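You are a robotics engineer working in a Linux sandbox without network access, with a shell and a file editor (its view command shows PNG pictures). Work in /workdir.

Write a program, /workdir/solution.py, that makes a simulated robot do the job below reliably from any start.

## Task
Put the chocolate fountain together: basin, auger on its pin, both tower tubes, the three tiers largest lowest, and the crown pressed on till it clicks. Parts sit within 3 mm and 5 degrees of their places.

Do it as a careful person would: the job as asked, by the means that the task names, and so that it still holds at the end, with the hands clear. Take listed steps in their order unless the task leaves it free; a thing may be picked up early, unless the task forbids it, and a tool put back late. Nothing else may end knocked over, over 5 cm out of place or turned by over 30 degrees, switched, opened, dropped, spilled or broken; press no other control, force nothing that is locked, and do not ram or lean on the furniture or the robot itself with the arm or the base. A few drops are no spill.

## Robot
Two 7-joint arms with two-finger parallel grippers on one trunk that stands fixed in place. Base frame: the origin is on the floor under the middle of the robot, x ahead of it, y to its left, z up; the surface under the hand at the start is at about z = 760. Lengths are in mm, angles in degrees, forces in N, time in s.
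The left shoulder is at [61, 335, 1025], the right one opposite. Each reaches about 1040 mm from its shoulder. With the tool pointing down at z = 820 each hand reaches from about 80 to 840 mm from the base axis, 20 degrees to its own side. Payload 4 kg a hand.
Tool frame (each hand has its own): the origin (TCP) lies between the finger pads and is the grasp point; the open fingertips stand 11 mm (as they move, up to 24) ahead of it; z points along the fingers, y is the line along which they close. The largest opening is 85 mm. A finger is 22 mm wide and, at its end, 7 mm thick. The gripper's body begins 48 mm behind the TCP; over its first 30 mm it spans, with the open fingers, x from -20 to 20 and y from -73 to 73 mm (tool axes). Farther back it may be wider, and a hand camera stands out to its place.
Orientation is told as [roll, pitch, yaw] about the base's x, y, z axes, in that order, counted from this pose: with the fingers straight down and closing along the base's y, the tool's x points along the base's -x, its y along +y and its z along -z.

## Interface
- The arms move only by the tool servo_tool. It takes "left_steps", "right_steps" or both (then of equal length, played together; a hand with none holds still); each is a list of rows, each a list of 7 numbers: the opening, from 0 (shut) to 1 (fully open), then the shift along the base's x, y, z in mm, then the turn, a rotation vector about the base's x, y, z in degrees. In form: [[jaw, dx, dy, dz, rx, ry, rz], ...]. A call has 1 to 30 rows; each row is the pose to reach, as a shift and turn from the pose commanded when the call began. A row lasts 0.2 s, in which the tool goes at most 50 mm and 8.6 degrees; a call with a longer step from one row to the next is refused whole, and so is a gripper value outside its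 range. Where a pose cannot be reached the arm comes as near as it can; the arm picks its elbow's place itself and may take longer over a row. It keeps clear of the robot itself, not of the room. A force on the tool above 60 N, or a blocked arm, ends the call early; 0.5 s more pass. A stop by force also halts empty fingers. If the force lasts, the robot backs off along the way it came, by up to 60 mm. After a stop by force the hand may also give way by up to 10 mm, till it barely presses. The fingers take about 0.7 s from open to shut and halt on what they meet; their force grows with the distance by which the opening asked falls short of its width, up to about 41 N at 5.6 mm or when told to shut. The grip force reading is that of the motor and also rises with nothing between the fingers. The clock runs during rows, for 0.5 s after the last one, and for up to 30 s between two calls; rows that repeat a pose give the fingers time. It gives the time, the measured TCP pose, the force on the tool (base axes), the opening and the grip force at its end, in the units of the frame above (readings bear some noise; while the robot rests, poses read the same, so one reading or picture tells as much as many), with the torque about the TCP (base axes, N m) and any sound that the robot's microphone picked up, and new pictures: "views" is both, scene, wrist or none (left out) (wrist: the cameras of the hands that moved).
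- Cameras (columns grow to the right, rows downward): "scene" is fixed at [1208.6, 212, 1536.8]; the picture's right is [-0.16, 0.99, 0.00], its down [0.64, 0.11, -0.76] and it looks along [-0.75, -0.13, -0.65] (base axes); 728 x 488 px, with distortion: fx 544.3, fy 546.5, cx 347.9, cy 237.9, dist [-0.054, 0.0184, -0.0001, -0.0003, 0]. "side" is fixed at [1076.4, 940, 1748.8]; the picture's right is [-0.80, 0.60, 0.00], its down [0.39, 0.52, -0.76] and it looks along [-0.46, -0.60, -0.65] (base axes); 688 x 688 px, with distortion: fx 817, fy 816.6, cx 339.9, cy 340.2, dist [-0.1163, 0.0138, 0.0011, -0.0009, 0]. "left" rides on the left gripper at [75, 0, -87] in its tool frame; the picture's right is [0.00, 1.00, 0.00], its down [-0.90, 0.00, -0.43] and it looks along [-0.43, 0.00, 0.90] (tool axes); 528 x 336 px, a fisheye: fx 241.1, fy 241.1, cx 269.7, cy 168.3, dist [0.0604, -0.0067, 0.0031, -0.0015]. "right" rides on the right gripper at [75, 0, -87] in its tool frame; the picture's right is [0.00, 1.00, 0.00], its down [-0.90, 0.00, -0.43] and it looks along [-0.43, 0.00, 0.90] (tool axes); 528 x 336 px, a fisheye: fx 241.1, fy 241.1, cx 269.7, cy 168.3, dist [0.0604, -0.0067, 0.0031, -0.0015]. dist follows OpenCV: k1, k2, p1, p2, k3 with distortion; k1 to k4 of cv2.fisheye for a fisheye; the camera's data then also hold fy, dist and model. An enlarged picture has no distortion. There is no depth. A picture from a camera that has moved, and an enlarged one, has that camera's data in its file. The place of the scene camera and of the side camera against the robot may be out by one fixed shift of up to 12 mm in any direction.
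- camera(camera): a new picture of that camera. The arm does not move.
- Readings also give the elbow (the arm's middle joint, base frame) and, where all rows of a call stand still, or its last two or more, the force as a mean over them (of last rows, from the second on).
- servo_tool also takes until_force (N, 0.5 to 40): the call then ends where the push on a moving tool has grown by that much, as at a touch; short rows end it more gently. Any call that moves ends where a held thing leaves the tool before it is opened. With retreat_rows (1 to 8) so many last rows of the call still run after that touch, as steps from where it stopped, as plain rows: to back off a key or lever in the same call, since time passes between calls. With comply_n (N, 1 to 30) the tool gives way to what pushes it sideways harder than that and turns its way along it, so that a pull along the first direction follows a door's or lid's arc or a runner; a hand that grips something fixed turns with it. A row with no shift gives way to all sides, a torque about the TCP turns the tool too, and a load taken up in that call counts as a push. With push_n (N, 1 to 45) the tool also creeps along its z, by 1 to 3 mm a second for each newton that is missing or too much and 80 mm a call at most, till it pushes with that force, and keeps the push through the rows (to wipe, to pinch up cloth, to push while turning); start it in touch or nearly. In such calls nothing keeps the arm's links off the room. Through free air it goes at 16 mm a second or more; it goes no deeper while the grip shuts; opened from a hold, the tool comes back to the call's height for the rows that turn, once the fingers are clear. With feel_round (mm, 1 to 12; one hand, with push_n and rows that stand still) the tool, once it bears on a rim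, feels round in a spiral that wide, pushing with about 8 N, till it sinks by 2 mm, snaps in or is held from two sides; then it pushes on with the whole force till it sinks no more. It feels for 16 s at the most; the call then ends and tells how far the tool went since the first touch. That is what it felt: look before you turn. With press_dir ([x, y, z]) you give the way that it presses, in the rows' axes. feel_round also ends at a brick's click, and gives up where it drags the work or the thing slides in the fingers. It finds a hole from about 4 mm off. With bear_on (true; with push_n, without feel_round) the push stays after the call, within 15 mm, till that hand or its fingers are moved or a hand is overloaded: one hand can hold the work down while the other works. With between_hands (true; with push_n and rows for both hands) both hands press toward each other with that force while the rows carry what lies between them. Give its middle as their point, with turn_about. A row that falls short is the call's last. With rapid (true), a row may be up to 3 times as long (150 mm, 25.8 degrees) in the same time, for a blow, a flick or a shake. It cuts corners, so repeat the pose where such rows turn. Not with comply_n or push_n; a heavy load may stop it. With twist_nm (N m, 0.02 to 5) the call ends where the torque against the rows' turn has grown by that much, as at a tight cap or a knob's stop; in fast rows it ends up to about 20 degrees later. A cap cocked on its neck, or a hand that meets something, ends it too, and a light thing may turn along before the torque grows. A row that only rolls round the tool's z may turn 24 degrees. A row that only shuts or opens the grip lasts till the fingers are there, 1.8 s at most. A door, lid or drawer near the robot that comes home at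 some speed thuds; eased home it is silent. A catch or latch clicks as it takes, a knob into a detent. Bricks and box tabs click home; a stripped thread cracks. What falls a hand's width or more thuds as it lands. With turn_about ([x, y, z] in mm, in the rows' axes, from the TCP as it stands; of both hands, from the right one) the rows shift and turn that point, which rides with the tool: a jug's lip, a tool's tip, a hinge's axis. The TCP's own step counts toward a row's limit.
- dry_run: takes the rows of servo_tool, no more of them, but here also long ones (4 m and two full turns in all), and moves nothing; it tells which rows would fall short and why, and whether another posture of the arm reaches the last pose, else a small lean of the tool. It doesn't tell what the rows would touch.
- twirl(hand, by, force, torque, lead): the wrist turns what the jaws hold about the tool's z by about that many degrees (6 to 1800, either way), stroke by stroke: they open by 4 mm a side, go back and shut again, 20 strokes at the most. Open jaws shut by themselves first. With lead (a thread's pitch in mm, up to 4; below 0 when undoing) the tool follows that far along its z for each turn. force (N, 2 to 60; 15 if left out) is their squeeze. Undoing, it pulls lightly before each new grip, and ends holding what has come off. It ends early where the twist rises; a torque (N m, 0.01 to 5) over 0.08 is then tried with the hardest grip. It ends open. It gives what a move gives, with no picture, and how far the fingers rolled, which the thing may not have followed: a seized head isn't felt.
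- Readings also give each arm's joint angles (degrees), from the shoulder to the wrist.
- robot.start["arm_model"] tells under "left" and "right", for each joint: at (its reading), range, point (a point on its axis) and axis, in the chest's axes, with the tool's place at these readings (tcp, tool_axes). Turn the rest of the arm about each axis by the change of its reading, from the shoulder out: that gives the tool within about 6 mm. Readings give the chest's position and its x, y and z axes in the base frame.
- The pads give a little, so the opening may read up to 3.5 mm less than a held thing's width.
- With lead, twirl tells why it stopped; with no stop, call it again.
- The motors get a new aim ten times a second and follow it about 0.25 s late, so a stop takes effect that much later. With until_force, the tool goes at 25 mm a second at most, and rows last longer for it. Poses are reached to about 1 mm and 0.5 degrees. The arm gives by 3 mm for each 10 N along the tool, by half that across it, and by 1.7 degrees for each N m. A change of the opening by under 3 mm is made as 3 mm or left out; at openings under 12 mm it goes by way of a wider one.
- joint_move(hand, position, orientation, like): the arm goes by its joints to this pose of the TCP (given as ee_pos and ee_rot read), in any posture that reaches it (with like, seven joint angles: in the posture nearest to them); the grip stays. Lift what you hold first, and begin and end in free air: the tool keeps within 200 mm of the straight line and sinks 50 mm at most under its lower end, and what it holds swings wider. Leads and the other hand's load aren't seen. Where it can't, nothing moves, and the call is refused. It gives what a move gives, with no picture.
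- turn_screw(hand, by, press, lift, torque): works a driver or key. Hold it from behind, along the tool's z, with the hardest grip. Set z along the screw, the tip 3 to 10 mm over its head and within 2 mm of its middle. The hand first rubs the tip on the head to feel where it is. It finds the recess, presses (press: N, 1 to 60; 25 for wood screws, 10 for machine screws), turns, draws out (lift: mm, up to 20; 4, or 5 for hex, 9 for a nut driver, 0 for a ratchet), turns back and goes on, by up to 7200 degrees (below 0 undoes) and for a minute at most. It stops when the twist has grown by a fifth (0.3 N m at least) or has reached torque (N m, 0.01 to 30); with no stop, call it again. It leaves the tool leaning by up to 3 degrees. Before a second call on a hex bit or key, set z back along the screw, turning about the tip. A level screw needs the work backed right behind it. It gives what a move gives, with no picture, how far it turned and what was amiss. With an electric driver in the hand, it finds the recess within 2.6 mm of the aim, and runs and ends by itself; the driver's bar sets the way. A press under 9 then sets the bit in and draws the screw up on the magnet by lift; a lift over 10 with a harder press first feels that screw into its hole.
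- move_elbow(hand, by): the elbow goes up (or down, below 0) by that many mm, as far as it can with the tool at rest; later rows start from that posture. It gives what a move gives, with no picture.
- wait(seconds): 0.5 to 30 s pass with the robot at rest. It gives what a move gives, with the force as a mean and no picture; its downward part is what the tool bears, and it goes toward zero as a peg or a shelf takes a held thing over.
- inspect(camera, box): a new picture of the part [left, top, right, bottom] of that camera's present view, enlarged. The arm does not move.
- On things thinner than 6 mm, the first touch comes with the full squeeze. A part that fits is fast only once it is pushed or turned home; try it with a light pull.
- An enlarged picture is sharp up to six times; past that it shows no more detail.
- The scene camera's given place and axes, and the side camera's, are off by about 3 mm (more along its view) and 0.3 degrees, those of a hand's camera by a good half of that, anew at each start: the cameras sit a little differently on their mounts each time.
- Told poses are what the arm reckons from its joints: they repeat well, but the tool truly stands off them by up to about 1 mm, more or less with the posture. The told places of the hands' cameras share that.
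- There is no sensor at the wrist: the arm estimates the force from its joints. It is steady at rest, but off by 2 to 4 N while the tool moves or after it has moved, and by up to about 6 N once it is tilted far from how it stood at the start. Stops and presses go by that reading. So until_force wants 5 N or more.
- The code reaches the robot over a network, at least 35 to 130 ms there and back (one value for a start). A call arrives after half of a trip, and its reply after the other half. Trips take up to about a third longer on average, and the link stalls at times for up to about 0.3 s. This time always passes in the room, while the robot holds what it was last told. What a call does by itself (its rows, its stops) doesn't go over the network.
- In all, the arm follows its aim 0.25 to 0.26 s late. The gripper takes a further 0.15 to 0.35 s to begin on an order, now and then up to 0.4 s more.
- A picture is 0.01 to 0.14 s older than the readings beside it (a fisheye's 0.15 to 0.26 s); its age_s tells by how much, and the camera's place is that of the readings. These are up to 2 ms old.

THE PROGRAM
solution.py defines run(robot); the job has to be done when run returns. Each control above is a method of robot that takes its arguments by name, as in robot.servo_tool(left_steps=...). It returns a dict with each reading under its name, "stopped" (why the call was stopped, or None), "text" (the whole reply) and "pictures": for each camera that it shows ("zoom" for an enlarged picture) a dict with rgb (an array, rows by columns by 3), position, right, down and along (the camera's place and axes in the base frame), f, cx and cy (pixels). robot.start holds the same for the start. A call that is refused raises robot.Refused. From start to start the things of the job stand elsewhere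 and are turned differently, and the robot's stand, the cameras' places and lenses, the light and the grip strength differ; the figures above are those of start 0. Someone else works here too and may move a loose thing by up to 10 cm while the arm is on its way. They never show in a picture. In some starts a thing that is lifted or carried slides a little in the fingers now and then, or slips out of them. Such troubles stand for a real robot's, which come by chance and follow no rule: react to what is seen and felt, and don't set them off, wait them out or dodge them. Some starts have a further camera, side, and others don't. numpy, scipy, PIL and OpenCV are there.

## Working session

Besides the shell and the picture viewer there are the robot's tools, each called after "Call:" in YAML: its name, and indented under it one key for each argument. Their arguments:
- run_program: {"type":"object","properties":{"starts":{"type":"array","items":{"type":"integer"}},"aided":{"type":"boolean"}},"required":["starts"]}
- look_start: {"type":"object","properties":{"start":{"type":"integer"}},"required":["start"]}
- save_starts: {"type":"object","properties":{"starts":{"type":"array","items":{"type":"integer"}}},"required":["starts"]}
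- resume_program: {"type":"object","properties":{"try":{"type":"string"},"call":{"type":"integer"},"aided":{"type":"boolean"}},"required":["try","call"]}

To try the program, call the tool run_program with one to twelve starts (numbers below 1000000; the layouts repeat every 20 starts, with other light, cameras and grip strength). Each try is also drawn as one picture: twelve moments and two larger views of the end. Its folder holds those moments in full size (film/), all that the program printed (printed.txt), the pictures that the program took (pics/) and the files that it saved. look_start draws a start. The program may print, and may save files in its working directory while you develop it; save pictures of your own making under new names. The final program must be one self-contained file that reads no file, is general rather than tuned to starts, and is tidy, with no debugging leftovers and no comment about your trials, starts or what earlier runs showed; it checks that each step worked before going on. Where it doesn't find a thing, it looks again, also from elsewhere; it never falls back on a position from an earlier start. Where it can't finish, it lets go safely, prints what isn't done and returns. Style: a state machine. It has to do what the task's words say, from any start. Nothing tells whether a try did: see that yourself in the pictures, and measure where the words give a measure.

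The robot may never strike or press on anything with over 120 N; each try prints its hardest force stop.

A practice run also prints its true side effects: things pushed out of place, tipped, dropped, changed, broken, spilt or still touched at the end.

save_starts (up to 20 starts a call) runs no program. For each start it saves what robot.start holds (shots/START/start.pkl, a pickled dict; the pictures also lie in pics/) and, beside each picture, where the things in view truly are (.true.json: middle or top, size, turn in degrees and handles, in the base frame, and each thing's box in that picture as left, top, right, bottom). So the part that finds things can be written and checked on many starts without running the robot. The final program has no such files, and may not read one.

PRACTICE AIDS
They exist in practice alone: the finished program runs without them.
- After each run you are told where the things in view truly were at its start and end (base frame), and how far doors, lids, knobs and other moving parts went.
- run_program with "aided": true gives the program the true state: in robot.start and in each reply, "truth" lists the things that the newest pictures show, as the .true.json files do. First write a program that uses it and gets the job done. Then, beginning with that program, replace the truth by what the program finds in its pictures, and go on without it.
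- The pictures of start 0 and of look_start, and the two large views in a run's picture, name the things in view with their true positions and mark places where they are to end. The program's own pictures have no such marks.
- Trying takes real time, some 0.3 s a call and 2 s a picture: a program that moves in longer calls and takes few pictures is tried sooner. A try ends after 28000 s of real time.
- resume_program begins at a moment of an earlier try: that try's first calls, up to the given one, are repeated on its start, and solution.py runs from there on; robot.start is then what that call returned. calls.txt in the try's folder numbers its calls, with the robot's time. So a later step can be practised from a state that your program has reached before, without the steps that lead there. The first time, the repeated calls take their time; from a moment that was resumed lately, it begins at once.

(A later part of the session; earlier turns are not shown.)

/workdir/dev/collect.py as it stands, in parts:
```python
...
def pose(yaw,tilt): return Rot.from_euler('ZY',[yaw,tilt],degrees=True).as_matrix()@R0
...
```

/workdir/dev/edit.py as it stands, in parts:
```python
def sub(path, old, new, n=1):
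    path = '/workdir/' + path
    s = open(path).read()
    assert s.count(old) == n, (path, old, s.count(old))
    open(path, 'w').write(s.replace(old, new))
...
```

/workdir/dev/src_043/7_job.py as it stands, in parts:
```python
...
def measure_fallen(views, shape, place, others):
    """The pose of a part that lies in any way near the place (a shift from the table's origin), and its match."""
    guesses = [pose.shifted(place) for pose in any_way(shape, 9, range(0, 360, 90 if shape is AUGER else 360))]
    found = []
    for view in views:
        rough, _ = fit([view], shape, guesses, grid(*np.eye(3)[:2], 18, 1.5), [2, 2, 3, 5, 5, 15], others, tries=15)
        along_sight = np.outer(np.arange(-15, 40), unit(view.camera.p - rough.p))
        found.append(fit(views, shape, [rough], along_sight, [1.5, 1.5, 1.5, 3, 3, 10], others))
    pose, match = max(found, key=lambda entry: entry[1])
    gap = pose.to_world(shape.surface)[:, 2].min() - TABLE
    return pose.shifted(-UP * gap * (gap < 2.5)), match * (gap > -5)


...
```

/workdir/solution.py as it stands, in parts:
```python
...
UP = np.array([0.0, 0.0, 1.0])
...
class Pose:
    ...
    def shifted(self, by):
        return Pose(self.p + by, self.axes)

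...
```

```bash
cd /workdir; cat dev/t57.py; sed -n 62,420p src/7_job.py
```

```text
from hullview import *
import json,time
P='../runs/043_start147/pics/'
MOUNT=Pose([75,0,-87],Rotation.from_matrix(np.array([[0,1,0],[-.904,0,-.427],[-.427,0,.904]]).T).as_matrix())
def view(n):
    f=P+f'{n}_zoom.png'
    d=json.load(open(f[:-4]+'.json')); d['rgb']=cv2.imread(f)[:,:,::-1].copy()
    C=Pose(d['position'],Rotation.from_matrix(np.array([d['right'],d['down'],d['along']]).T).as_matrix())
    return View(d,C,C@MOUNT.inverse(),85)
axis=np.array([455,70,760.]); others=[(BASE,Pose(axis)),(BASIN,Pose(axis+UP*50))]
fit0=fit
def fit(views,*a,**k):
    p,m=fit0(views,*a,**k); print('    fit',len(views),AUGER.middle(p),f'tilt {angle_between(p.z,UP):.0f} yaw {bearing(p.z):.0f} m={m:.2f}',[len(visible_outline(v,AUGER,p,others)[0]) for v in views]); return p,m
import load; load.fit=fit
ims=[]
for ns,place in (((324,327),(551,42,0)),((331,334),(564,50,0)),((460,464),(556,42,0))):
    views=[view(n) for n in ns]; t0=time.time()
    p,m=measure_fallen(views,AUGER,np.array(place,float),others); print(ns,AUGER.middle(p),round(m,2),round(time.time()-t0))
    ims+=[cv2.resize(draw(v,AUGER,p,others),(400,400)) for v in views]
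v=view(320); print(measure(v,AUGER,lying(AUGER,35).shifted([556,44,0]),others)[1])
cv2.imwrite('e1.png',np.vstack([np.hstack(ims[0::2]),np.hstack(ims[1::2])]))
                print(f'{self.part.name if self.todo else "end"}: {trouble}')
                if isinstance(trouble, NoWay) and self.picked_at is not None:
                    self.room.blocked.append(self.picked_at)
                self.tries += 1
                state = self.recover if self.tries < self.TRIES + 2 else None
        print('Not done: ' + ', '.join(part.name for part in self.todo) if self.todo else 'The fountain is together.')

    @property
    def part(self):
        return self.todo[0]

    @property
    def built(self):
        return [part for part in PARTS if part not in self.todo]

    @property
    def watcher(self):
        return next(arm for arm in self.arms.values() if arm is not self.arm)

    @property
    def clicked(self):
        return self.part.shape is CROWN and any('snap' in arm.sounds for arm in self.arms.values())

    def on_axis(self, point):
        return np.hypot(*(point - self.axis)[:2]) < 20

    def seat_of(self, part, yaw=0.0):
        return Pose(self.axis + UP * part.seat, rotation([0, 0, yaw]))

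    def set_axis(self, point):
        self.axis = np.array([point[0], point[1], TABLE])
        self.room.things['base'] = (BASE, Pose(self.axis))
        self.room.things.update({part.name: (part.shape, self.seat_of(part)) for part in self.built})

    # ------------------------------------------------------------------ looking

    def park(self, arm, watching=False):
        """Takes the hand out of the way, or only so far aside that it has the tower in view."""
        sign = SIDE[arm.side]
        if watching:
            arm.fly(*arm.lookout(self.axis + UP * 70, (50, 42), -sign * np.array([60, 75, 90])))
        else:
            arm.fly(Pose([280, 560 * sign, 1100], hand_axes(30 * sign)))

    def use(self, arm, *poses):
        """Gives the work at these poses to this arm. The other watches the tower, unless that is in the way."""
        points = [pose.p - back * pose.z for pose in poses for back in (0, WRIST)]
        watching = self.axis is not None and all(SIDE[arm.side] * (self.axis - point)[1] < 140 for point in points)
        if arm is not self.arm or watching != self.watching:
            self.arm, self.watching = arm, None
            self.park(self.watcher, watching)
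            self.watching = watching
        return arm

    def arm_for(self, point):
        middle = 0 if self.axis is None else self.axis[1] / 2
        return self.arms['left' if point[1] > middle + 20 else 'right']

    def close_look(self, shape, pose, arm=None, yaws=range(0, 360, 30), margin=22):
        middle = shape.middle(pose)
        arm = arm or self.arm_for(middle)
        lookout, posture = arm.lookout(middle, (20, 35, 50), yaws)
        self.use(arm, lookout).fly(lookout, posture)
        return arm.look_at(shape, pose, margin)

    def survey(self):
        """Looks over the whole table, from other places each time, and finds what is still loose."""
        self.arm, views = None, []
        offset = np.array([(0, 0), (-35, 50), (30, -50)][self.tries % 3])
        for side, arm in self.arms.items():
            self.use(arm).set_jaw(85)
            for x, y, yaw, lean in ((350, 450, 30, 0), (350, 150, 10, 0), (560, 170, 10, -15), (560, 450, 30, -15),
                                    (660, 310, 20, -20), (560, 450, 180, 0), (560, 150, 180, 0)):
                arm.fly(Pose([x + offset[0], (y + offset[1]) * SIDE[side], 1085], hand_axes(yaw * SIDE[side], lean)))
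                views.append((arm, arm.look()))
        self.find_base(Survey([view for _, view in views]))
        for arm, view in views:
            view.camera = view.hand @ arm.mount
        self.surveys.append([view for _, view in views])
        survey = Survey(self.surveys[-1])
        self.find_parts(survey)
        survey.layers.clear()
        self.room.take_hull(survey)
        if self.part.name not in self.room.things:
            return self.search_tower
        return self.search_table if self.tries and not self.room.things[self.part.name][1].upright else self.approach

    def search_tower(self):
        """Looks for the part on the tower, in its seat or caught higher up."""
        part = self.part
        spins = self.pin.yaw + np.arange(0, 360, 30) if part.shape is AUGER else [0]
        guesses = [self.seat_of(part, spin).shifted(UP * rise)
                   for rise in np.arange(0, self.clear_of_tower() + 2, 3) for spin in spins]
        view = self.close_look(part.shape, guesses[len(guesses) // 2])
        pose, match = fit([view], part.shape, guesses, level_grid(3), [1.5, 1.5, 2, 3, 3, 10],
                          self.room.others(part.name))
        if match < 0.42:
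            return self.search_table
        self.room.things[part.name] = (part.shape, pose)
        return self.verify if self.seated(pose) else self.approach

    def changed_places(self):
        """Where the part may have fallen, on the table or in the basin: rough poses with their levels, best first.

        The basin and the clutter round the table's edge look changed in any case, so they count for less.
        """
        if self.part.name in self.room.things:
            yield self.room.things.pop(self.part.name)[1], 0
        shape, now, before = self.part.shape, Survey(self.surveys[-1]), Survey(self.surveys[0])
        places = []
        for level in (0, PARTS[0].seat + 3)[:1 + shape.slender]:
            poses = [pose.shifted(UP * level) for pose in any_way(shape, 15)]
            for score, pose in now.candidates(shape, poses, 20, before):
                middle = shape.middle(pose)
                beyond_base = np.hypot(*(middle - self.axis)[:2]) - BASE.radius
                free = beyond_base > min(shape.radius, shape.height / 2) and not self.room.taken(middle, 'basin')
                if beyond_base < 0 if level else free:
                    outside = max(0, -self.room.depth_in_area(*middle[:2]))
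                    places.append((score - 0.15 * (level > 0) - outside / 1000, pose, level))
        yield from (place[1:] for place in sorted(places, key=lambda place: -place[0])[:7])

    def search_table(self):
        """Looks from three sides at the places that have changed most, for the part in whichever way it has fallen."""
        shape, best, best_match = self.part.shape, None, 0.27
        for guess, level in self.changed_places():
            views = []
            for yaw in (0, 120, 240):
                with suppress(NoWay):
                    views.append(self.close_look(shape, guess, yaws=yaw + np.array([-30, 0, 30]), margin=35))
            if len(views) > 1:
                place = shape.middle(guess) * [1, 1, 0] + UP * level
                pose, match = measure_fallen(views, shape, place, self.room.others())
                if match > best_match:
                    best, best_match = pose, match
            if best_match > 0.38:
                break
        if best is None:
            raise Trouble('it is nowhere to be seen')
        self.room.things[self.part.name] = (shape, best)
        self.room.take_hull(Survey(self.surveys[-1]))
        return self.approach

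    def find_base(self, survey):
        shape, level = (BASIN, PARTS[0].seat) if self.built else (BASE, 0)
        for _, guess in survey.candidates(shape, [standing(TABLE + level)], 3):
            tower = [(part.shape, guess.shifted(UP * (part.seat - level))) for part in self.built[1:]]
            pose, match = fit([self.close_look(shape, guess)], shape, [guess], level_grid(8), [2, 2, 3, 0, 0, 0], tower)
            if match > 0.5:
                self.set_axis(pose.p)
                if self.pin is None or (len(self.built) < 2 and np.linalg.norm(self.axis - self.pin.p) > 5):
                    self.measure_base(shape, level)
                return
        if len(self.built) != 1:
            raise Trouble('the base is nowhere to be seen')
        self.todo.insert(0, PARTS[0])       # with nothing on it yet, the basin may have come off again
        self.find_base(survey)

    def measure_base(self, shape, level):
        """Finds the axis and the turn of the pin with both hands, and how each sees the axis from the side."""
        pins = [self.calibrate(arm, shape, level) for arm in self.arms.values()]
        self.set_axis(np.mean([pin.p for pin in pins], 0))
        for arm in self.arms.values():
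            self.use(arm)
            self.watcher.squint = self.sight_tower()
        self.pin = Pose(self.axis, rotation([0, 0, square_mean([pin.yaw for pin in pins], 1)]))

    def calibrate(self, arm, shape, level):
        """Finds how the camera truly sits on the hand, and the base's pose, from views all round it or its basin."""
        self.use(arm)
        mark, views = Pose(self.axis + UP * level), []
        for yaw, slant, distance in ((0, 20, 330), (0, 20, 230), (90, -30, 270), (180, 20, 230), (270, 10, 330)):
            yaws = (yaw + np.array([0, 20, 40])) * SIDE[arm.side]
            pose, posture = arm.lookout(self.axis + UP * 60, (slant, slant + 15), yaws, distance)
            arm.fly(pose, posture)
            arm.move(pose, until_force=10)
            views.append(arm.look_at(shape, mark, 8))
        error, mark, agreed = mount_error(views, shape, mark)
        if not agreed:
            raise Trouble('the views of the base do not agree')
        arm.mount = arm.mount.nudged(error)
        for view in views:
            view.camera = view.hand @ arm.mount
        base = mark.shifted(-UP * level)
        pins = [fit([view], PIN, [base.spun(yaw) for yaw in range(0, 90, 10)],
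                    grid(*np.eye(3)[:2], 1, 0.5), [0.5, 0.5, 0, 0, 0, 6]) for view in views]
        return base.spun(square_mean([pin.yaw for pin, _ in pins], [match for _, match in pins]))

    def find_parts(self, survey):
        """Goes over the likely places with a close look at each, until every loose part is found."""
        for part in self.todo:
            self.room.things.pop(part.name, None)
        seen = []
        for count in (2, 6):
            for kind in (0, 1):
                likely = [(score, part, pose) for part in self.todo if part.name not in self.room.things
                          for poses in rests(part.shape)[kind:kind + 1]
                          for score, pose in survey.candidates(part.shape, poses, count + 2)]
                for score, part, guess in sorted(likely, key=lambda entry: -entry[0]):
                    middle = part.shape.middle(guess)
                    faint = score < (0.42, 0.8)[kind] - 0.04 * (count - 2)
                    tried = any(k == kind and np.hypot(*(middle - point)[:2]) < 6 for k, point in seen)
                    if not (faint or tried or part.name in self.room.things or self.room.taken(middle)):
                        seen.append((kind, middle))
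                        self.identify(part.shape, guess)

    def identify(self, shape, guess):
        """Notes which of the missing parts, if any, is at the guess."""
        try:
            view = self.close_look(shape, guess)
        except Trouble:
            return
        middle = shape.middle(guess)
        found = []
        for part in self.todo:
            if part.name not in self.room.things and (guess.upright or part.shape.slender):
                near = Pose(middle - guess.z * part.shape.height / 2, guess.axes)
                found.append((*measure(view, part.shape, near, self.room.others()), part))
        pose, match, part = max(found, key=lambda entry: entry[1])
        if match > 1:
            if part.shape is AUGER and pose.upright:
                pose = self.find_spin(pose)
            self.room.things[part.name] = (part.shape, pose)

    def find_spin(self, auger):
        """The standing auger's pose, turned as the end of its flight shows when seen from its own side."""
        for _ in range(2):
            try:
                view = self.close_look(AUGER, auger, yaws=auger.yaw + np.array([172, 180, 188]))
            except Trouble:
                break
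            before, _ = fit([view], AUGER, [auger], level_grid(3), [1.5, 1.5, 0.5, 0, 0, 0], self.room.others())
            turned = [before.spun(spin) for spin in range(-60, 61, 3)]
            after, match = fit([view], FLIGHT_END, turned, level_grid(0), [0.1, 0.1, 0, 0, 0, 3])
            auger = after if match > 0.5 else before
            if before.gap_to(auger)[1] < 12:
                break
        return auger

    def still_there(self, arm):
        """Measures the part afresh from where the hand is, and gives the pose in which to take it."""
        shape, pose = self.room.things[self.part.name]
        lies = shape.slender and not pose.upright
        middle = Pose(shape.middle(pose))
        guesses = [middle.spun(turn) @ middle.inverse() @ pose for turn in ([-4, 0, 4] if lies else [0])]
        pose, match = fit([arm.look_at(shape, pose)], shape, guesses, level_grid(5),
                          [1.5, 1.5, 0.5, 0, 0, 2 * lies], self.room.others(self.part.name), np.eye(3))
        if match < (0.33 if pose.upright else 0.2):
            raise Trouble('it is no longer where it was')
        self.room.things[self.part.name] = (shape, pose)
        return pose @ self.plan.hand

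    # ------------------------------------------------------------------ taking a part

    def cheapest(self, grips, goals_for, rise):
        """The best plan of both arms; one that reaches over into the other's half counts for less."""
        near = self.arm_for(self.room.things[self.part.name][1].p)
        plans = [plan for arm in self.arms.values()
                 for plan in plans_for(arm, self.part, grips, self.room, goals_for, rise)]
        return min(plans, key=lambda plan: plan.cost + 60 * (plan.arm is not near), default=None)

    def choose_plan(self):
        """Straight to the tower if there is room for the grip which that takes, and else to a free spot first."""
        part = self.part
        pose = self.room.things[part.name][1]
        grips = part.grips if pose.upright else part.side_grips
        seats = [self.seat_of(part, self.pin.yaw + yaw) for yaw in range(0, 360, 90 if part.shape is AUGER else 15)]
        plan = self.cheapest(grips, lambda hand: seats, self.clear_of_tower() + 25)
        if (plan is None or plan.cramped > 60) and not self.on_axis(pose.p) and self.tries < self.TRIES:
            spots = self.room.free_spots(part, 0 if pose.upright else part.tipping)
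            aside = spots and self.cheapest(grips + part.spare_grips,
                                            lambda hand: [hand_uppermost(spot, hand) for spot in spots], 40)
            if aside and (plan is None or aside.cramped + 30 < plan.cramped):
                plan, aside.aside = aside, True
        if plan is None:
            raise Trouble('neither hand can take it')
        return plan

    def approach(self):
        """Chooses hand and grip, and brings the open hand to just above the part."""
        if self.part.name not in self.room.things:
            return self.survey
        self.plan = self.choose_plan()
        shape, pose = self.room.things[self.part.name]
        pick = self.picked_at = pose @ self.plan.hand
        arm = self.use(self.plan.arm, pick, self.plan.goal @ self.plan.hand)
        arm.fly(pick, self.plan.pick_posture)
        arm.set_jaw(85)
        if arm.view().shows(pose.to_world(shape.surface)).mean() > 0.5:
            pick = self.still_there(arm)
        arm.move(pick.shifted(70 * way_out(pose, pick)), step=25)
        return self.grasp

    def grasp(self):
        arm, grip = self.arm, self.plan.grip
        pick = self.still_there(arm)
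        pose = self.room.things[self.part.name][1]
        arm.set_jaw(self.plan.opening)
        arm.move(pick.shifted(45 * way_out(pose, pick)))
        stopped = arm.slide(pick, 10, until_force=7)
        short, slack = arm.pose.gap_to(pick)[0], 4
        if stopped and short > 2.5:
            self.room.blocked.append(pick)
            if pose.upright or short > grip.back + 3:
                raise Trouble('the fingers met something on their way down to it')
            arm.back_off(3)     # from here their tips still reach round a part that lies
            slack += short + 3
        if arm.pose.gap_to(self.still_there(arm))[0] > slack:
            raise Trouble('it is not between the fingers')
        arm.set_jaw(0)
        self.descents = 0
        self.held, self.picked_at = arm.pose.inverse() @ self.room.things[self.part.name][1], arm.pose
        if abs(arm.opening - grip.width) > 4:
            raise Trouble(f'the fingers hold {arm.opening:.0f} mm and not {grip.width:.0f}')
        return self.carry

    def holds(self):
        self.arm.settle()
        return self.arm.opening > self.plan.grip.width - 5

    def load(self):
        """Points all over the hand and what it holds, in the tool frame."""
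        return np.vstack([hand_points(self.plan.grip.width), self.held.to_world(self.part.shape.surface)])

    def hand_for(self, rise, turn=0):
        """The hand's pose that holds the part that far over its seat."""
        return self.seat_of(self.part, self.plan.goal.yaw + turn).shifted(UP * rise) @ self.held.inverse()

    def clear_of_tower(self):
        """How far over its seat the part is clear of the tower's top."""
        return max([BASE.height] + [part.seat + part.shape.height for part in self.built]) - self.part.seat

    def transport(self, goal, then, posture):
        """Takes the held part across to the goal, from where the hand can go on to the next."""
        arm, load, name = self.arm, self.load(), self.part.name
        way = self.room.way_across(arm, goal, load, name, self.where_to_climb(goal))
        if arm.can_follow([*way, goal, then]):
            arm.move(*way, step=30)
        else:
            up, *_, over = self.room.way_across(arm, goal, load, name, floor=CEILING - 60)
            arm.move(up, step=30)
            arm.swing(over, posture, load)
        arm.move(goal, step=20)

    def where_to_climb(self, goal):
        """The last share of the way to the goal at which the held part is over the bare table."""
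        shape = self.part.shape
        start, end = (shape.middle(hand @ self.held) * [1, 1, 0] for hand in (self.arm.pose, goal))
        shares = np.linspace(0, 1, 21)
        patch = np.vstack([circle(radius, TABLE + level)[0] for radius in (5, shape.radius) for level in (10, 80)])
        gaps = self.room.clearances((start + shares[:, None] * (end - start))[:, None] + patch, self.part.name)
        return max(shares[gaps.min(1) > 25], default=0.0)

    def lift_off_tower(self):
        if self.on_axis(self.arm.pose.to_world(self.held.p)):
            self.arm.back_off(max(0, self.clear_of_tower() + 25 - self.height_over_seat()))

    def set_down(self):
        """Lowers the held part until it stands on something, and lets go of it."""
        arm = self.arm
```

```bash
cd /workdir; ls; ls src dev | head -150; cat dev/build.sh; cat dev/rs.sh; ls -d */043* 2>/dev/null
```

```text
__pycache__
dev
pics
runs
shots
solution.py
src
start0
dev:
a.txt
b.txt
build.sh
cal.png
collect.py
debug.py
drops.py
e1.png
e2.png
e3.png
e30.py
e31.py
e32.py
e33.py
e34.py
e60.py
e61.py
e62.py
e63.py
e64.py
e65.py
e66.py
e67.py
e68.py
e69.py
e70.py
e71.py
e_foot.png
e_own.png
e_side.png
edit.py
ex1.py
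ex2.py
ex3.py
ex4.py
ex5.py
fallen.py
final_043.py
fit1.py
fits.py
fix21.pkl
fix24.pkl
fix26.pkl
fix28.pkl
fix30.pkl
fix31.pkl
fix35.pkl
fix36.pkl
flop.py
hull43.npy
hullview.py
last_debug.py
lib0.py
load.py
m_right.png
m_scene.png
mont.py
o0.txt
o1.txt
press.py
press2.py
proto.py
resume.json
resume.py
rs.sh
src_012
src_018
src_021
src_035
src_037
src_043
summ.py
swingtest.py
swingtest2.py
swingtest3.py
t1.py
t10.py
t11.py
t12.py
t13.py
t14.py
t15.py
t16.py
t17.py
t18.py
t19.py
t2.py
t20.py
t21.py
t22.py
t23.py
t24.py
t25.py
t26.py
t27.py
t28.py
t29.py
t3.py
t30.py
t4.py
t40.py
t41.py
t42.py
t43.py
t5.py
t50.py
t51.py
t52.py
t53.py
t54.py
t55.py
t56.py
t57.py
t6.py
t7.py
t8.py
t9.py

src:
1_geometry.py
2_shapes.py
2b_hand.py
2c_parts.py
3_vision.py
4_survey.py
5_arm.py
6_plan.py
7_job.py
#!/bin/sh
cd /workdir
export LC_ALL=C
cat src/1_*.py src/2_*.py src/2b*.py src/2c*.py src/[3-7]_*.py > solution.py
[ "$1" = debug ] && cat dev/debug.py >> solution.py
python3 -m py_compile solution.py && wc -l solution.py
cd /workdir; sh dev/build.sh debug; cat dev/resume.py >> solution.py; echo "$1" > dev/resume.json
runs/043_start145
runs/043_start146
runs/043_start147
runs/043_start148
runs/043_start149
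runs/043_start150
runs/043_start151
runs/043_start152
runs/043_start153
runs/043_start154
```

```bash
cd /workdir; sed -n 420,800p src/7_job.py
```

```text
        arm = self.arm
        drop = (arm.pose @ self.held).to_world(self.part.shape.surface)[:, 2].min() - TABLE
        arm.slide(arm.pose.shifted(-UP * (drop + 10)), 8, until_force=6)
        self.room.things[self.part.name] = (self.part.shape, arm.pose @ self.held)
        self.let_go()

    def carry(self):
        """Lifts the part, out from under what may overhang it, and takes it to the tower or the free spot."""
        arm = self.arm
        self.lift_off_tower()
        lifted = arm.pose.shifted(UP * (20 if (arm.pose @ self.held).upright else 8))
        shift = self.room.way_up(lifted, self.load(), self.part.name)
        arm.move(lifted, lifted.shifted(shift) if shift.any() else lifted.shifted(UP * 20), step=8)
        self.picked_at = self.picked_at.shifted(shift)
        if self.plan.aside:
            goal = self.plan.goal @ self.held.inverse()
            self.transport(goal.shifted(UP * 30), goal, self.plan.place_posture)
            self.set_down()
            self.tries += 1
            return self.approach if self.plan.goal.upright else self.survey
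        self.transport(self.hand_for(self.clear_of_tower() + 25), self.hand_for(-8), self.plan.place_posture)
        return self.line_up

    # ------------------------------------------------------------------ putting it on

    def side_view(self, shape, pose):
        """What the other hand sees of the shape, past the working hand."""
        view = self.watcher.look_at(shape, pose)
        view.in_the_way.append((self.arm.pose, self.arm.opening))
        return view

    def sight_tower(self, *in_front):
        """How far from its known place the other hand sees the tower."""
        name = 'basin' if self.built else 'base'
        shape, pose = self.room.things[name]
        others = [*self.room.others(name, self.part.name), *in_front]
        found, match = fit([self.side_view(shape, pose)], shape, [pose], level_grid(8), [2, 2, 0.5, 0, 0, 0], others)
        if match < 0.2:
            raise Trouble('the tower is no longer where it was')
        return found.p - pose.p

    def check_tower(self):
        """Follows the tower if it has been moved, and tells how far off the other hand sees it."""
        error = self.sight_tower((self.part.shape, self.arm.pose @ self.held))
        moved = error - self.watcher.squint
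        if np.hypot(*moved[:2]) < 3:
            return error
        self.set_axis(self.axis + moved)
        return self.watcher.squint

    def check_grip(self, error):
        """Sees with both hands' cameras how the part sits in the fingers now."""
        arm, shape = self.arm, self.part.shape
        pads, pose = arm.pose @ Pose(self.plan.grip.point), arm.pose @ self.held
        views = [arm.look_at(shape, pose), self.side_view(shape, pose)]
        views[1].camera, views[1].doubt = views[1].camera.shifted(-error), 0.7
        plane, spread = (arm.pose.axes[:, 0], arm.pose.z), [1.5, 0.7, 1.5, 0.3, 1.5, 2]
        swung = [pads.nudged([0, 0, 0, 0, tilt, 0]) @ pads.inverse() @ pose for tilt in range(-24, 25, 4)]
        firm = fit(views, shape, [pose], grid(*plane, 1), spread, axes=arm.pose.axes)
        slid = fit(views, shape, swung, grid(*plane, 12, 1.2), spread, axes=arm.pose.axes)
        pose, match = slid if slid[1] > firm[1] + 0.04 else firm
        if match < 0.3:
            raise Trouble('it sits badly in the fingers')
        self.held = arm.pose.inverse() @ pose

    def check_hold(self):
        if not self.holds():
            raise Trouble('it has slipped out of the fingers')

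    def line_up(self):
        self.use(self.arm)
        self.check_hold()
        self.check_grip(self.check_tower())
        self.arm.move(self.hand_for(self.clear_of_tower() + 8), step=15)
        return self.lower

    def height_over_seat(self):
        return self.arm.pose.to_world(self.held.p)[2] - self.seat_of(self.part).p[2]

    def sink(self):
        """Lets the part down until it meets something, and tells whether that is its seat."""
        self.arm.slide(self.arm.pose.shifted(-UP * (self.height_over_seat() + 8)), 8, until_force=8)
        self.check_hold()
        return self.height_over_seat() < 3.5 or self.clicked

    def feel_round(self):
        self.arm.play([self.arm.row(self.arm.pose)] * 2, push_n=9, feel_round=4, press_dir=[0, 0, -1])
        return self.sink()

    def turn_onto_pin(self):
        """Tries the auger's socket on the square pin at one turn after another."""
        for turn in (7, -7, 14, -14, 21, -21, 28, -28, 35, -35, 42, -42):
            self.arm.back_off(4)
            self.arm.move(self.hand_for(self.height_over_seat(), turn))
            if self.sink():
                return True
        return False

    def lower(self):
        """Lets the part down, feels for the way on where it stops too soon, and else lifts it for a new look."""
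        last_resort = self.turn_onto_pin if self.part.shape is AUGER else self.feel_round
        if self.sink() or self.feel_round() or last_resort():
            return self.release
        self.descents += 1
        if self.descents == 3:
            raise Trouble(f'it stops {self.height_over_seat():.0f} mm short of its seat')
        self.lift_off_tower()
        return self.line_up

    def let_go(self):
        arm, upright = self.arm, (self.arm.pose @ self.held).upright
        arm.set_jaw(max(arm.opening, self.plan.grip.width) + (14 if upright else 30))
        self.held = None
        if not upright:
            arm.draw_out(50)
        arm.back_off(30)

    def release(self):
        self.room.things[self.part.name] = (self.part.shape, self.arm.pose @ self.held)
        self.let_go()
        self.arm.move(self.arm.pose.shifted(UP * max(self.clear_of_tower(), 10)), step=20)
        return self.verify

    def seated(self, pose):
        off = pose.p - self.seat_of(self.part).p
        return np.hypot(*off[:2]) < 4 and abs(off[2]) < 3.5 and angle_between(pose.z, UP) < 4

    def verify(self):
        """Looks whether the part sits in its place."""
        part, arm = self.part, self.arm
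        seat = self.seat_of(part, self.room.things[part.name][1].yaw)
        arm.rise()
        arm.set_jaw(85)
        view = self.close_look(part.shape, seat, arm)
        pose, match = fit([view], part.shape, [seat], level_grid(3), [1.5, 1.5, 2, 1.5, 1.5, 3],
                          self.room.others(part.name))
        self.room.things[part.name] = (part.shape, pose)
        if match < 0.3 or not self.seated(pose):
            raise Trouble('it does not sit in its place')
        return self.press if part.shape is CROWN and not self.clicked else self.next_part

    def press(self):
        """Lays the fingers flat across the crown and presses, a little harder each time, till it clicks."""
        crown = Pose(self.room.things[self.part.name][1].p)
        poses = [crown @ FLAT_ON_CROWN.hand(spin) for spin in range(0, 360, 15)]
        crowding = self.room.crowding(poses, hand_points(FLAT_ON_CROWN.width), self.part.name)
        ways = []
        for arm in self.arms.values():
            postures, costs = arrivals(arm, poses, 130)
            costs += crowding + abs(postures - arm.joints).max(1) / 100 + 20 * (arm is not self.arm)
            ways.append((costs.min(), arm, poses[costs.argmin()], postures[costs.argmin()]))
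        _, arm, pose, posture = min(ways, key=lambda way: way[0])
        self.use(arm, pose).fly(pose, posture)
        arm.set_jaw(FLAT_ON_CROWN.width)
        arm.move(pose.shifted(UP * 15), step=25)
        if not arm.slide(pose.shifted(-UP * 16), 4, until_force=8):
            raise Trouble('the fingers do not meet it')
        for force in (15, 25, 35, 45):
            if not self.clicked:
                arm.play([arm.row(arm.pose)] * 12, push_n=force, press_dir=[0, 0, -1])
        for _ in range(3):
            if not self.clicked and arm.force[2] < 52:
                arm.slide(arm.pose.shifted(-UP * 1.5), 0.5)
        arm.back_off(40)
        if not self.clicked:
            raise Trouble('it has not clicked')
        return self.verify

    def next_part(self):
        self.todo.pop(0)
        self.tries = 0
        for arm in self.arms.values():
            arm.sounds = ''
        return self.approach if self.todo else self.finish

    # ------------------------------------------------------------------ ending and mending

    def take_back(self):
        """Brings the held part back over where it was taken, if the hand can get there."""
        arm = self.arm
        try:
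            if np.hypot(*(arm.pose.p - self.picked_at.p)[:2]) > 5:
                self.lift_off_tower()
                self.transport(self.picked_at.shifted(UP * 30), self.picked_at, self.plan.pick_posture)
        except Trouble as trouble:
            print(f'{self.part.name}: {trouble}')

    def recover(self):
        """Frees the hand, putting back what it holds, and starts over on the part or gives up."""
        if self.held is not None and self.holds():
            self.take_back()
            self.set_down()
        elif self.held is not None:
            self.let_go()
        for arm in self.arms.values():
            arm.rise()
        return self.survey if self.todo and self.tries < self.TRIES else self.finish

    def finish(self):
        for arm in self.arms.values():
            self.park(arm)


def run(robot):
    Job(robot).run()
```

```bash
cd /workdir; cat src/6_plan.py; cat runs/043_start147/printed.txt; ls runs/043_start147
```

```text
# ---------------------------------------------------------------------------- planning

class Room:
    """What is in the way: the things that have been found, and the hull of whatever else was seen."""

    CELL = 6.0

    def __init__(self):
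        self.things = {}
        self.distances = None
        self.blocked = []       # grasps that a hand could not get to, or not go on from
        self.area = None        # the outline of where the parts first stood, all of which is table

    def others(self, *names):
        return [thing for name, thing in self.things.items() if name not in names]

    def taken(self, point, *ignored):
        """Whether a thing that has been found stands over or under the point."""
        return any(np.hypot(*(point - shape.middle(pose))[:2]) < shape.radius for shape, pose in self.others(*ignored))

    def depth_in_area(self, x, y):
        return cv2.pointPolygonTest(self.area, (float(x), float(y)), True)

    def take_hull(self, survey):
        if self.area is None:
            points = np.vstack([pose.to_world(shape.surface) for shape, pose in self.others()])
            self.area = cv2.convexHull(np.ascontiguousarray(points[:, :2], np.float32))
        solid = survey.hull(self.CELL)
        cells = np.argwhere(solid)
        points = cells[:, [1, 2, 0]] * self.CELL + [*survey.CORNER, TABLE + self.CELL]
        for shape, pose in self.things.values():
            local = pose.to_local(points)
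            inside = shape.radius + 10 - np.hypot(local[:, 0], local[:, 1])
            shadow = (inside > 0) & (local[:, 2] < shape.height + 10 + 1.5 * inside) & pose.upright
            solid[tuple(cells[shadow | (shape.distance(local) < 14)].T)] = False
        solid = np.pad(np.moveaxis(grounded(solid), 0, 2), ((0, 0), (0, 0), (0, 10)))
        self.distances = np.zeros(solid.shape, np.float32)
        for cells, sign in ((~solid, 1), (solid, -1)):
            self.distances[cells] = sign * self.CELL * (ndimage.distance_transform_edt(cells)[cells] - 0.5)

    def clearances(self, points, *ignored):
        """For sets of points (..., n, 3): how near each set comes to the hull (below 0 inside), and to each thing."""
        cells = np.moveaxis((points - [*Survey.CORNER, TABLE + self.CELL]) / self.CELL, -1, 0)
        gaps = [ndimage.map_coordinates(self.distances, cells, order=1, mode='nearest')]
        gaps += [shape.distance(pose.to_local(points)) for shape, pose in self.others(*ignored)]
        return np.stack([gap.min(-1) for gap in gaps], -1)

    def is_blocked(self, pose):
        return any(pose.gap_to(other)[0] < 20 and abs(np.diag(pose.axes.T @ other.axes)).min() > 0.9
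                   for other in self.blocked)

    def crowding(self, poses, points, *ignored):
        """A cost for each pose of the points, and for the way straight up from it."""
        world = np.array([[pose.to_world(points) + UP * rise for rise in (0, 25, 60, 110)] for pose in poses])
        gaps = self.clearances(world, *ignored).min(1)
        low = world[:, 0, :, 2].min(1) < TABLE + 1.5
        hits = (gaps[:, 1:] < 2).sum(1) + [self.is_blocked(pose) for pose in poses] + 0.2 * (gaps[:, 0] < 2)
        return ((np.maximum(22 - gaps, 0) / 4) ** 2).sum(1) + 150 * hits + np.where(low, np.inf, 0)

    def free_spots(self, part, tilt):
        """Poses at that tilt, just over the table, with room all round and above the part, and beyond its top end."""
        def room_at(pose):
            shifts = np.array([0 * UP, 40 * UP, 80 * UP, 50 * UP + 60 * pose.z])
            return self.clearances(pose.to_world(part.shape.surface) + shifts[:, None], part.name).min()

        spots = [np.array([x, y, 4]) for x in range(150, 850, 25) for y in range(-700, 701, 50)
                 if self.depth_in_area(x, y) > 55]
        poses = [resting(part.shape, tilt, yaw).shifted(spot) for spot in spots for yaw in range(0, 360, 45)]
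        return [pose for pose in poses if room_at(pose) > 35]

    def way_up(self, pose, points, name):
        """A level shift, mostly none, after which the points can rise past whatever overhangs them."""
        shifts = [np.zeros(3)] + [rotation([0, 0, yaw]) @ [reach, 0, 0]
                                  for reach in (20, 35, 50) for yaw in range(0, 360, 30)]
        world = pose.to_world(points)
        costs = []
        for shift in shifts:
            steps = [shift / 2] + [shift + UP * rise for rise in range(0, 130, 12)]
            gaps = self.clearances(world + np.array(steps)[:, None], name).min(0)
            costs.append((np.maximum(12 - gaps, 0) ** 2).sum() + np.linalg.norm(shift))
        return shifts[int(np.argmin(costs))]

    def way_across(self, arm, goal, points, name, climb=0.0, floor=TABLE + 40):
        """Poses that take the points clear across to over the goal, climbing to its height at that share of the way.

        The way is as low as it can be, so that a fall does little harm.
        """
        def at(pose, z):
            return arm.within_reach(pose.shifted(UP * (z - pose.p[2])))

        between = arm.pose.toward(goal, climb)
        for low in arm.pose.p[2] + np.arange(0, 400, 10):
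            high = max(low, goal.p[2])
            way = [at(arm.pose, low), at(between, low), at(between, high), at(goal, high)]
            world = np.array([a.toward(b, share).to_world(points)
                              for a, b in zip(way, way[1:]) for share in np.linspace(0, 1, 20)])
            lowest = world[..., 2].min()
            if lowest > CEILING - 20 or (lowest > floor and self.clearances(world, name).min() > 18):
                break
        return way


@dataclass
class Plan:
    """How one hand takes one part to one place."""

    arm: Arm
    grip: Grip
    opening: float
    hand: Pose                  # in the part's frame
    goal: Pose                  # of the part
    pick_posture: np.ndarray
    place_posture: np.ndarray
    cramped: float              # how much of the cost comes from what is round the part
    cost: float
    aside: bool = False


def arrivals(arm, poses, rise):
    """Postures and costs for coming down to the poses from that rise, best from the arm's own side."""
    postures, costs = arm.kinematics.solve(poses)
    costs += arm.kinematics.solve([pose.shifted(UP * rise) for pose in poses], postures)[1]
    return postures, costs + [max(0, 4 * pose.z[1] * SIDE[arm.side]) ** 3 for pose in poses]


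def way_out(part_pose, hand):
    """The direction in which the open hand comes clear of the part."""
    return part_pose.z if part_pose.upright else -hand.z


def hand_uppermost(part_pose, hand):
    """The tilted part's pose, spun about its axis so that the hand (in the part's frame) is on the upper side."""
    return part_pose.spun(-bearing(hand.z))


def plans_for(arm, part, grips, room, goals_for, rise):
    """Ways for the arm to take the part to one of the goals for that grip, to which it comes down from that rise."""
    pose = room.things[part.name][1]
    spins = np.arange(0, 360, 15) + (0 if pose.upright else bearing(pose.axes[2]))
    for rank, grip in enumerate(grips):
        hands = [grip.hand(spin) for spin in spins]
        picks = [pose @ hand for hand in hands]
        backs = [pick.shifted(70 * way_out(pose, pick)) for pick in picks]
        postures, costs = arm.kinematics.solve(picks)
        costs += arm.kinematics.solve(backs, postures)[1] / 2 + [30 * abs(pick.axes[2, 1]) for pick in picks]
        costs += arm.kinematics.solve([arm.aloft(pick) for pick in picks], postures)[1] / 2
        costs += rank * (4 if pose.upright else 0.3)
        openings = np.minimum(grip.width + np.array([22, 10]), 85)
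        crowding = np.array([room.crowding(picks, hand_points(opening), part.name) for opening in openings])
        crowding[1] += 6
        crowding = np.maximum(crowding, room.crowding(backs, hand_points(85), part.name) * (not pose.upright))
        costs += crowding.min(0)
        for k in np.argsort(costs)[:3]:
            if np.isfinite(costs[k]):
                goals = goals_for(hands[k])
                places = [goal @ hands[k] for goal in goals]
                ends, extra = arrivals(arm, places, rise)
                extra += abs(ends - postures[k]).max(1) / 30 + [np.linalg.norm(goal.p - pose.p) / 40 for goal in goals]
                for j in np.flatnonzero(np.isfinite(extra)):
                    extra[j] += room.crowding([places[j]], hand_points(grip.width + 14), part.name)[0]
                j = np.argmin(extra)
                if np.isfinite(extra[j]):
                    yield Plan(arm, grip, float(openings[crowding[:, k].argmin()]), hands[k], goals[j],
                               postures[k], ends[j], crowding[:, k].min(), costs[k] + extra[j])
auger: stopped in row 1 (right hand): the held thing left the tool; the commanded pose is now the measured one
auger: it is nowhere to be seen
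auger: it is nowhere to be seen
auger: it is nowhere to be seen
auger: it is nowhere to be seen
auger: it is nowhere to be seen
auger: it is nowhere to be seen
Not done: auger, wide tube, narrow tube, large tier, medium tier, small tier, crown
calls.txt
film
film.png
pics
printed.txt
solution.py
```

```bash
cd /workdir; cat > dev/e72.py <<'EOF'
from edit import sub
sub('src/7_job.py', """    return pose.shifted(-UP * gap * (gap < 2.5)), match * (gap > -5)
""", """    credible = np.interp(gap, [-14, -4], [0, 1])      # the deeper in the table it seems to lie, the less so
    return pose.shifted(-UP * gap * (gap < 2.5)), match * credible
""")
EOF
cat dev/edit.py; cat dev/load.py; cat dev/hullview.py; cd dev; python e72.py; cd ..; sh dev/build.sh; diff solution.py dev/final_043.py; cd dev; timeout 560 python t57.py
```

```text
def sub(path, old, new, n=1):
    path = '/workdir/' + path
    s = open(path).read()
    assert s.count(old) == n, (path, old, s.count(old))
    open(path, 'w').write(s.replace(old, new))
G, SHP, P, V, S, A, PL, J = ('src/1_geometry.py', 'src/2_shapes.py', 'src/2c_parts.py', 'src/3_vision.py', 'src/4_survey.py',
                             'src/5_arm.py', 'src/6_plan.py', 'src/7_job.py')
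import os; os.chdir('/workdir')
import pickle,glob,sys,os,numpy as np,cv2
sys.path.insert(0,'/workdir/dev')
from mont import mont
for f in sorted(glob.glob('/workdir/src/*.py')): exec(compile(open(f).read(),f,'exec'),globals())
np.set_printoptions(precision=2,suppress=True,linewidth=160)
STARTS=(21,24,26,28,30,31,35,36)
def data(s): return pickle.load(open(f'/workdir/runs/009_start{s}/data.pkl','rb'))
def told(pic): return Pose(pic['position'],np.stack([pic['right'],pic['down'],pic['along']],1))
def handpose(pos,rot): return Pose(pos,Rotation.from_euler('xyz',rot,degrees=True).as_matrix()@FINGERS_DOWN)
def view_of(r,fix=None):
    H=handpose(r['pos'],r['rot']); C=told(r['pic'])
    if fix is not None: C=H@fix[r['hand']]@H.inverse()@C
    return View(r['pic'],C,H,r['w'])
def draw(view,shape,pose,others=(),im=None,scale=1):
    if im is None: im=cv2.resize(view.picture['rgb'][:,:,::-1].copy(),None,fx=scale,fy=scale,interpolation=cv2.INTER_CUBIC)
    P,_=visible_outline(view,shape,pose,others)
    for u in (view.project(pose.to_world(P))+.5)*scale-.5: cv2.circle(im,(int(u[0]*16),int(u[1]*16)),14,(0,200,0),-1,cv2.LINE_AA,4)
    return im
SH={'fountain basin':'BASIN','large fountain tier':'LARGE_TIER','medium fountain tier':'MEDIUM_TIER','small fountain tier':'SMALL_TIER','fountain crown':'CROWN','wide tower tube':'WIDE_TUBE','narrow tower tube':'NARROW_TUBE','auger':'AUGER'}
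SH={k:globals()[v] for k,v in SH.items() if v in globals()}
CAM=Pose([75,0,-87])
def calib(s):
    f=f'/workdir/dev/fix{s}.pkl'
    if os.path.exists(f): return {h:Pose(*v) for h,v in pickle.load(open(f,'rb')).items()}
    D=data(s); B=np.array(D['T']['chocolate fountain base']['centre']); B[2]=760; out={}
    for h in SIDE:
        views=[view_of(r) for r in D['calib'] if r['hand']==h]; pose=Pose(B)
        def place(q,v): return v.hand@CAM.nudged(q[:6]).inverse().inverse().inverse().inverse()@Pose([0,0,0]) if 0 else v.hand@CAM@CAM.nudged(q[:6]).inverse()@v.hand.inverse()@pose.shifted(q[6:9])
        q,m=align([(v,*visible_outline(v,BASE,pose)) for v in views],place,[2,2,2,.2,.2,.2,3,3,.3],(3,3,3,2,2,2)+FINE)
        out[h]=CAM.nudged(q[:6])@CAM.inverse(); print(s,h,q,m)
    pickle.dump({h:(v.p,v.axes) for h,v in out.items()},open(f,'wb')); return out
def true_pose(t):
    return Pose([*t['centre'][:2],t['foot_top_z'][0]],rotation([0,0,t['yaw']]))
from fits import *
def load_survey(path):
    D=pickle.load(open(path,'rb'))
    views=[View(p,Pose(*c),Pose(*h),o) for p,c,h,o in D['views']]
    return D,Survey(views)
def hull_picture(S,solid,cell=6,k=1.2):
    top=(solid*np.arange(1,solid.shape[2]+1)).max(2)*cell
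    im=cv2.applyColorMap(np.uint8(np.clip(top*1.6,0,255)),cv2.COLORMAP_JET)*(top>0)[...,None]
    return cv2.resize(im,None,fx=cell*k,fy=cell*k,interpolation=cv2.INTER_NEAREST)
def ortho(S,z,k=1.2):
    xs=S.CORNER[0]+np.arange(int(780*k))/k; ys=S.CORNER[1]+np.arange(int(1524*k))/k
    P=np.dstack([*np.meshgrid(xs,ys,indexing='ij'),np.full((len(xs),len(ys)),z)])
    acc=0;W=0
    for v in S.views:
        w=cv2.resize(np.float32(v.shows(P[::8,::8])),P.shape[1::-1])/(1+((P[...,:2]-v.camera.p[:2])**2).sum(-1)/400**2)**8
        acc=acc+np.float32(sample(v.picture['rgb'],v.project(P)))*w[...,None]; W=W+w
    return np.uint8(acc/(W[...,None]+1e-9))[:,:,::-1]
if __name__=='__main__':
    D,S=load_survey(sys.argv[1]); solid=S.hull(6)
    a=ortho(S,784); b=hull_picture(S,solid)[:a.shape[0],:a.shape[1]]
    b=np.roll(b,(-3,-3),(0,1))
    cv2.imwrite('e1.png',np.vstack([a,np.uint8(a*.5+b*.5)]))
1746 solution.py
1158,1159c1158
<     credible = np.interp(gap, [-14, -4], [0, 1])      # the deeper in the table it seems to lie, the less so
<     return pose.shifted(-UP * gap * (gap < 2.5)), match * credible
---
>     return pose.shifted(-UP * gap * (gap < 2.5)), match * (gap > -5)
    fit 1 [550.02  43.86 771.53] tilt 92 yaw 35 m=0.65 [77]
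    fit 2 [551.71  43.41 767.43] tilt 90 yaw 36 m=0.57 [78, 203]
    fit 1 [551.83  42.37 770.33] tilt 91 yaw 36 m=0.53 [202]
    fit 2 [551.69  43.54 766.87] tilt 90 yaw 36 m=0.56 [78, 206]
(324, 327) [551.71  43.41 771.62] 0.56 75
    fit 1 [549.68  43.89 771.57] tilt 92 yaw 35 m=0.65 [79]
    fit 2 [551.56  43.41 766.68] tilt 90 yaw 36 m=0.57 [79, 205]
    fit 1 [551.53  41.91 769.97] tilt 91 yaw 36 m=0.53 [199]
    fit 2 [551.36  43.49 765.91] tilt 89 yaw 36 m=0.57 [78, 208]
(331, 334) [551.36  43.49 771.88] 0.46 77
    fit 1 [550.12  43.85 771.45] tilt 92 yaw 35 m=0.64 [77]
    fit 2 [551.75  43.44 767.03] tilt 90 yaw 36 m=0.58 [79, 206]
    fit 1 [551.75  42.02 770.29] tilt 91 yaw 36 m=0.53 [199]
    fit 2 [551.62  43.54 766.48] tilt 90 yaw 36 m=0.57 [77, 207]
(460, 464) [551.75  43.44 771.54] 0.55 78
    fit 1 [549.46  40.14 770.98] tilt 90 yaw 36 m=0.52 [214]
2.0059116926086897
```

```bash
cd /workdir; cp solution.py dev/final_044.py; cp -r src dev/src_044; grep -n "pickle\|open(\|debug" solution.py; md5sum solution.py
```

```text
288faadd59680c2590242cf2a8a7f38d  solution.py
```

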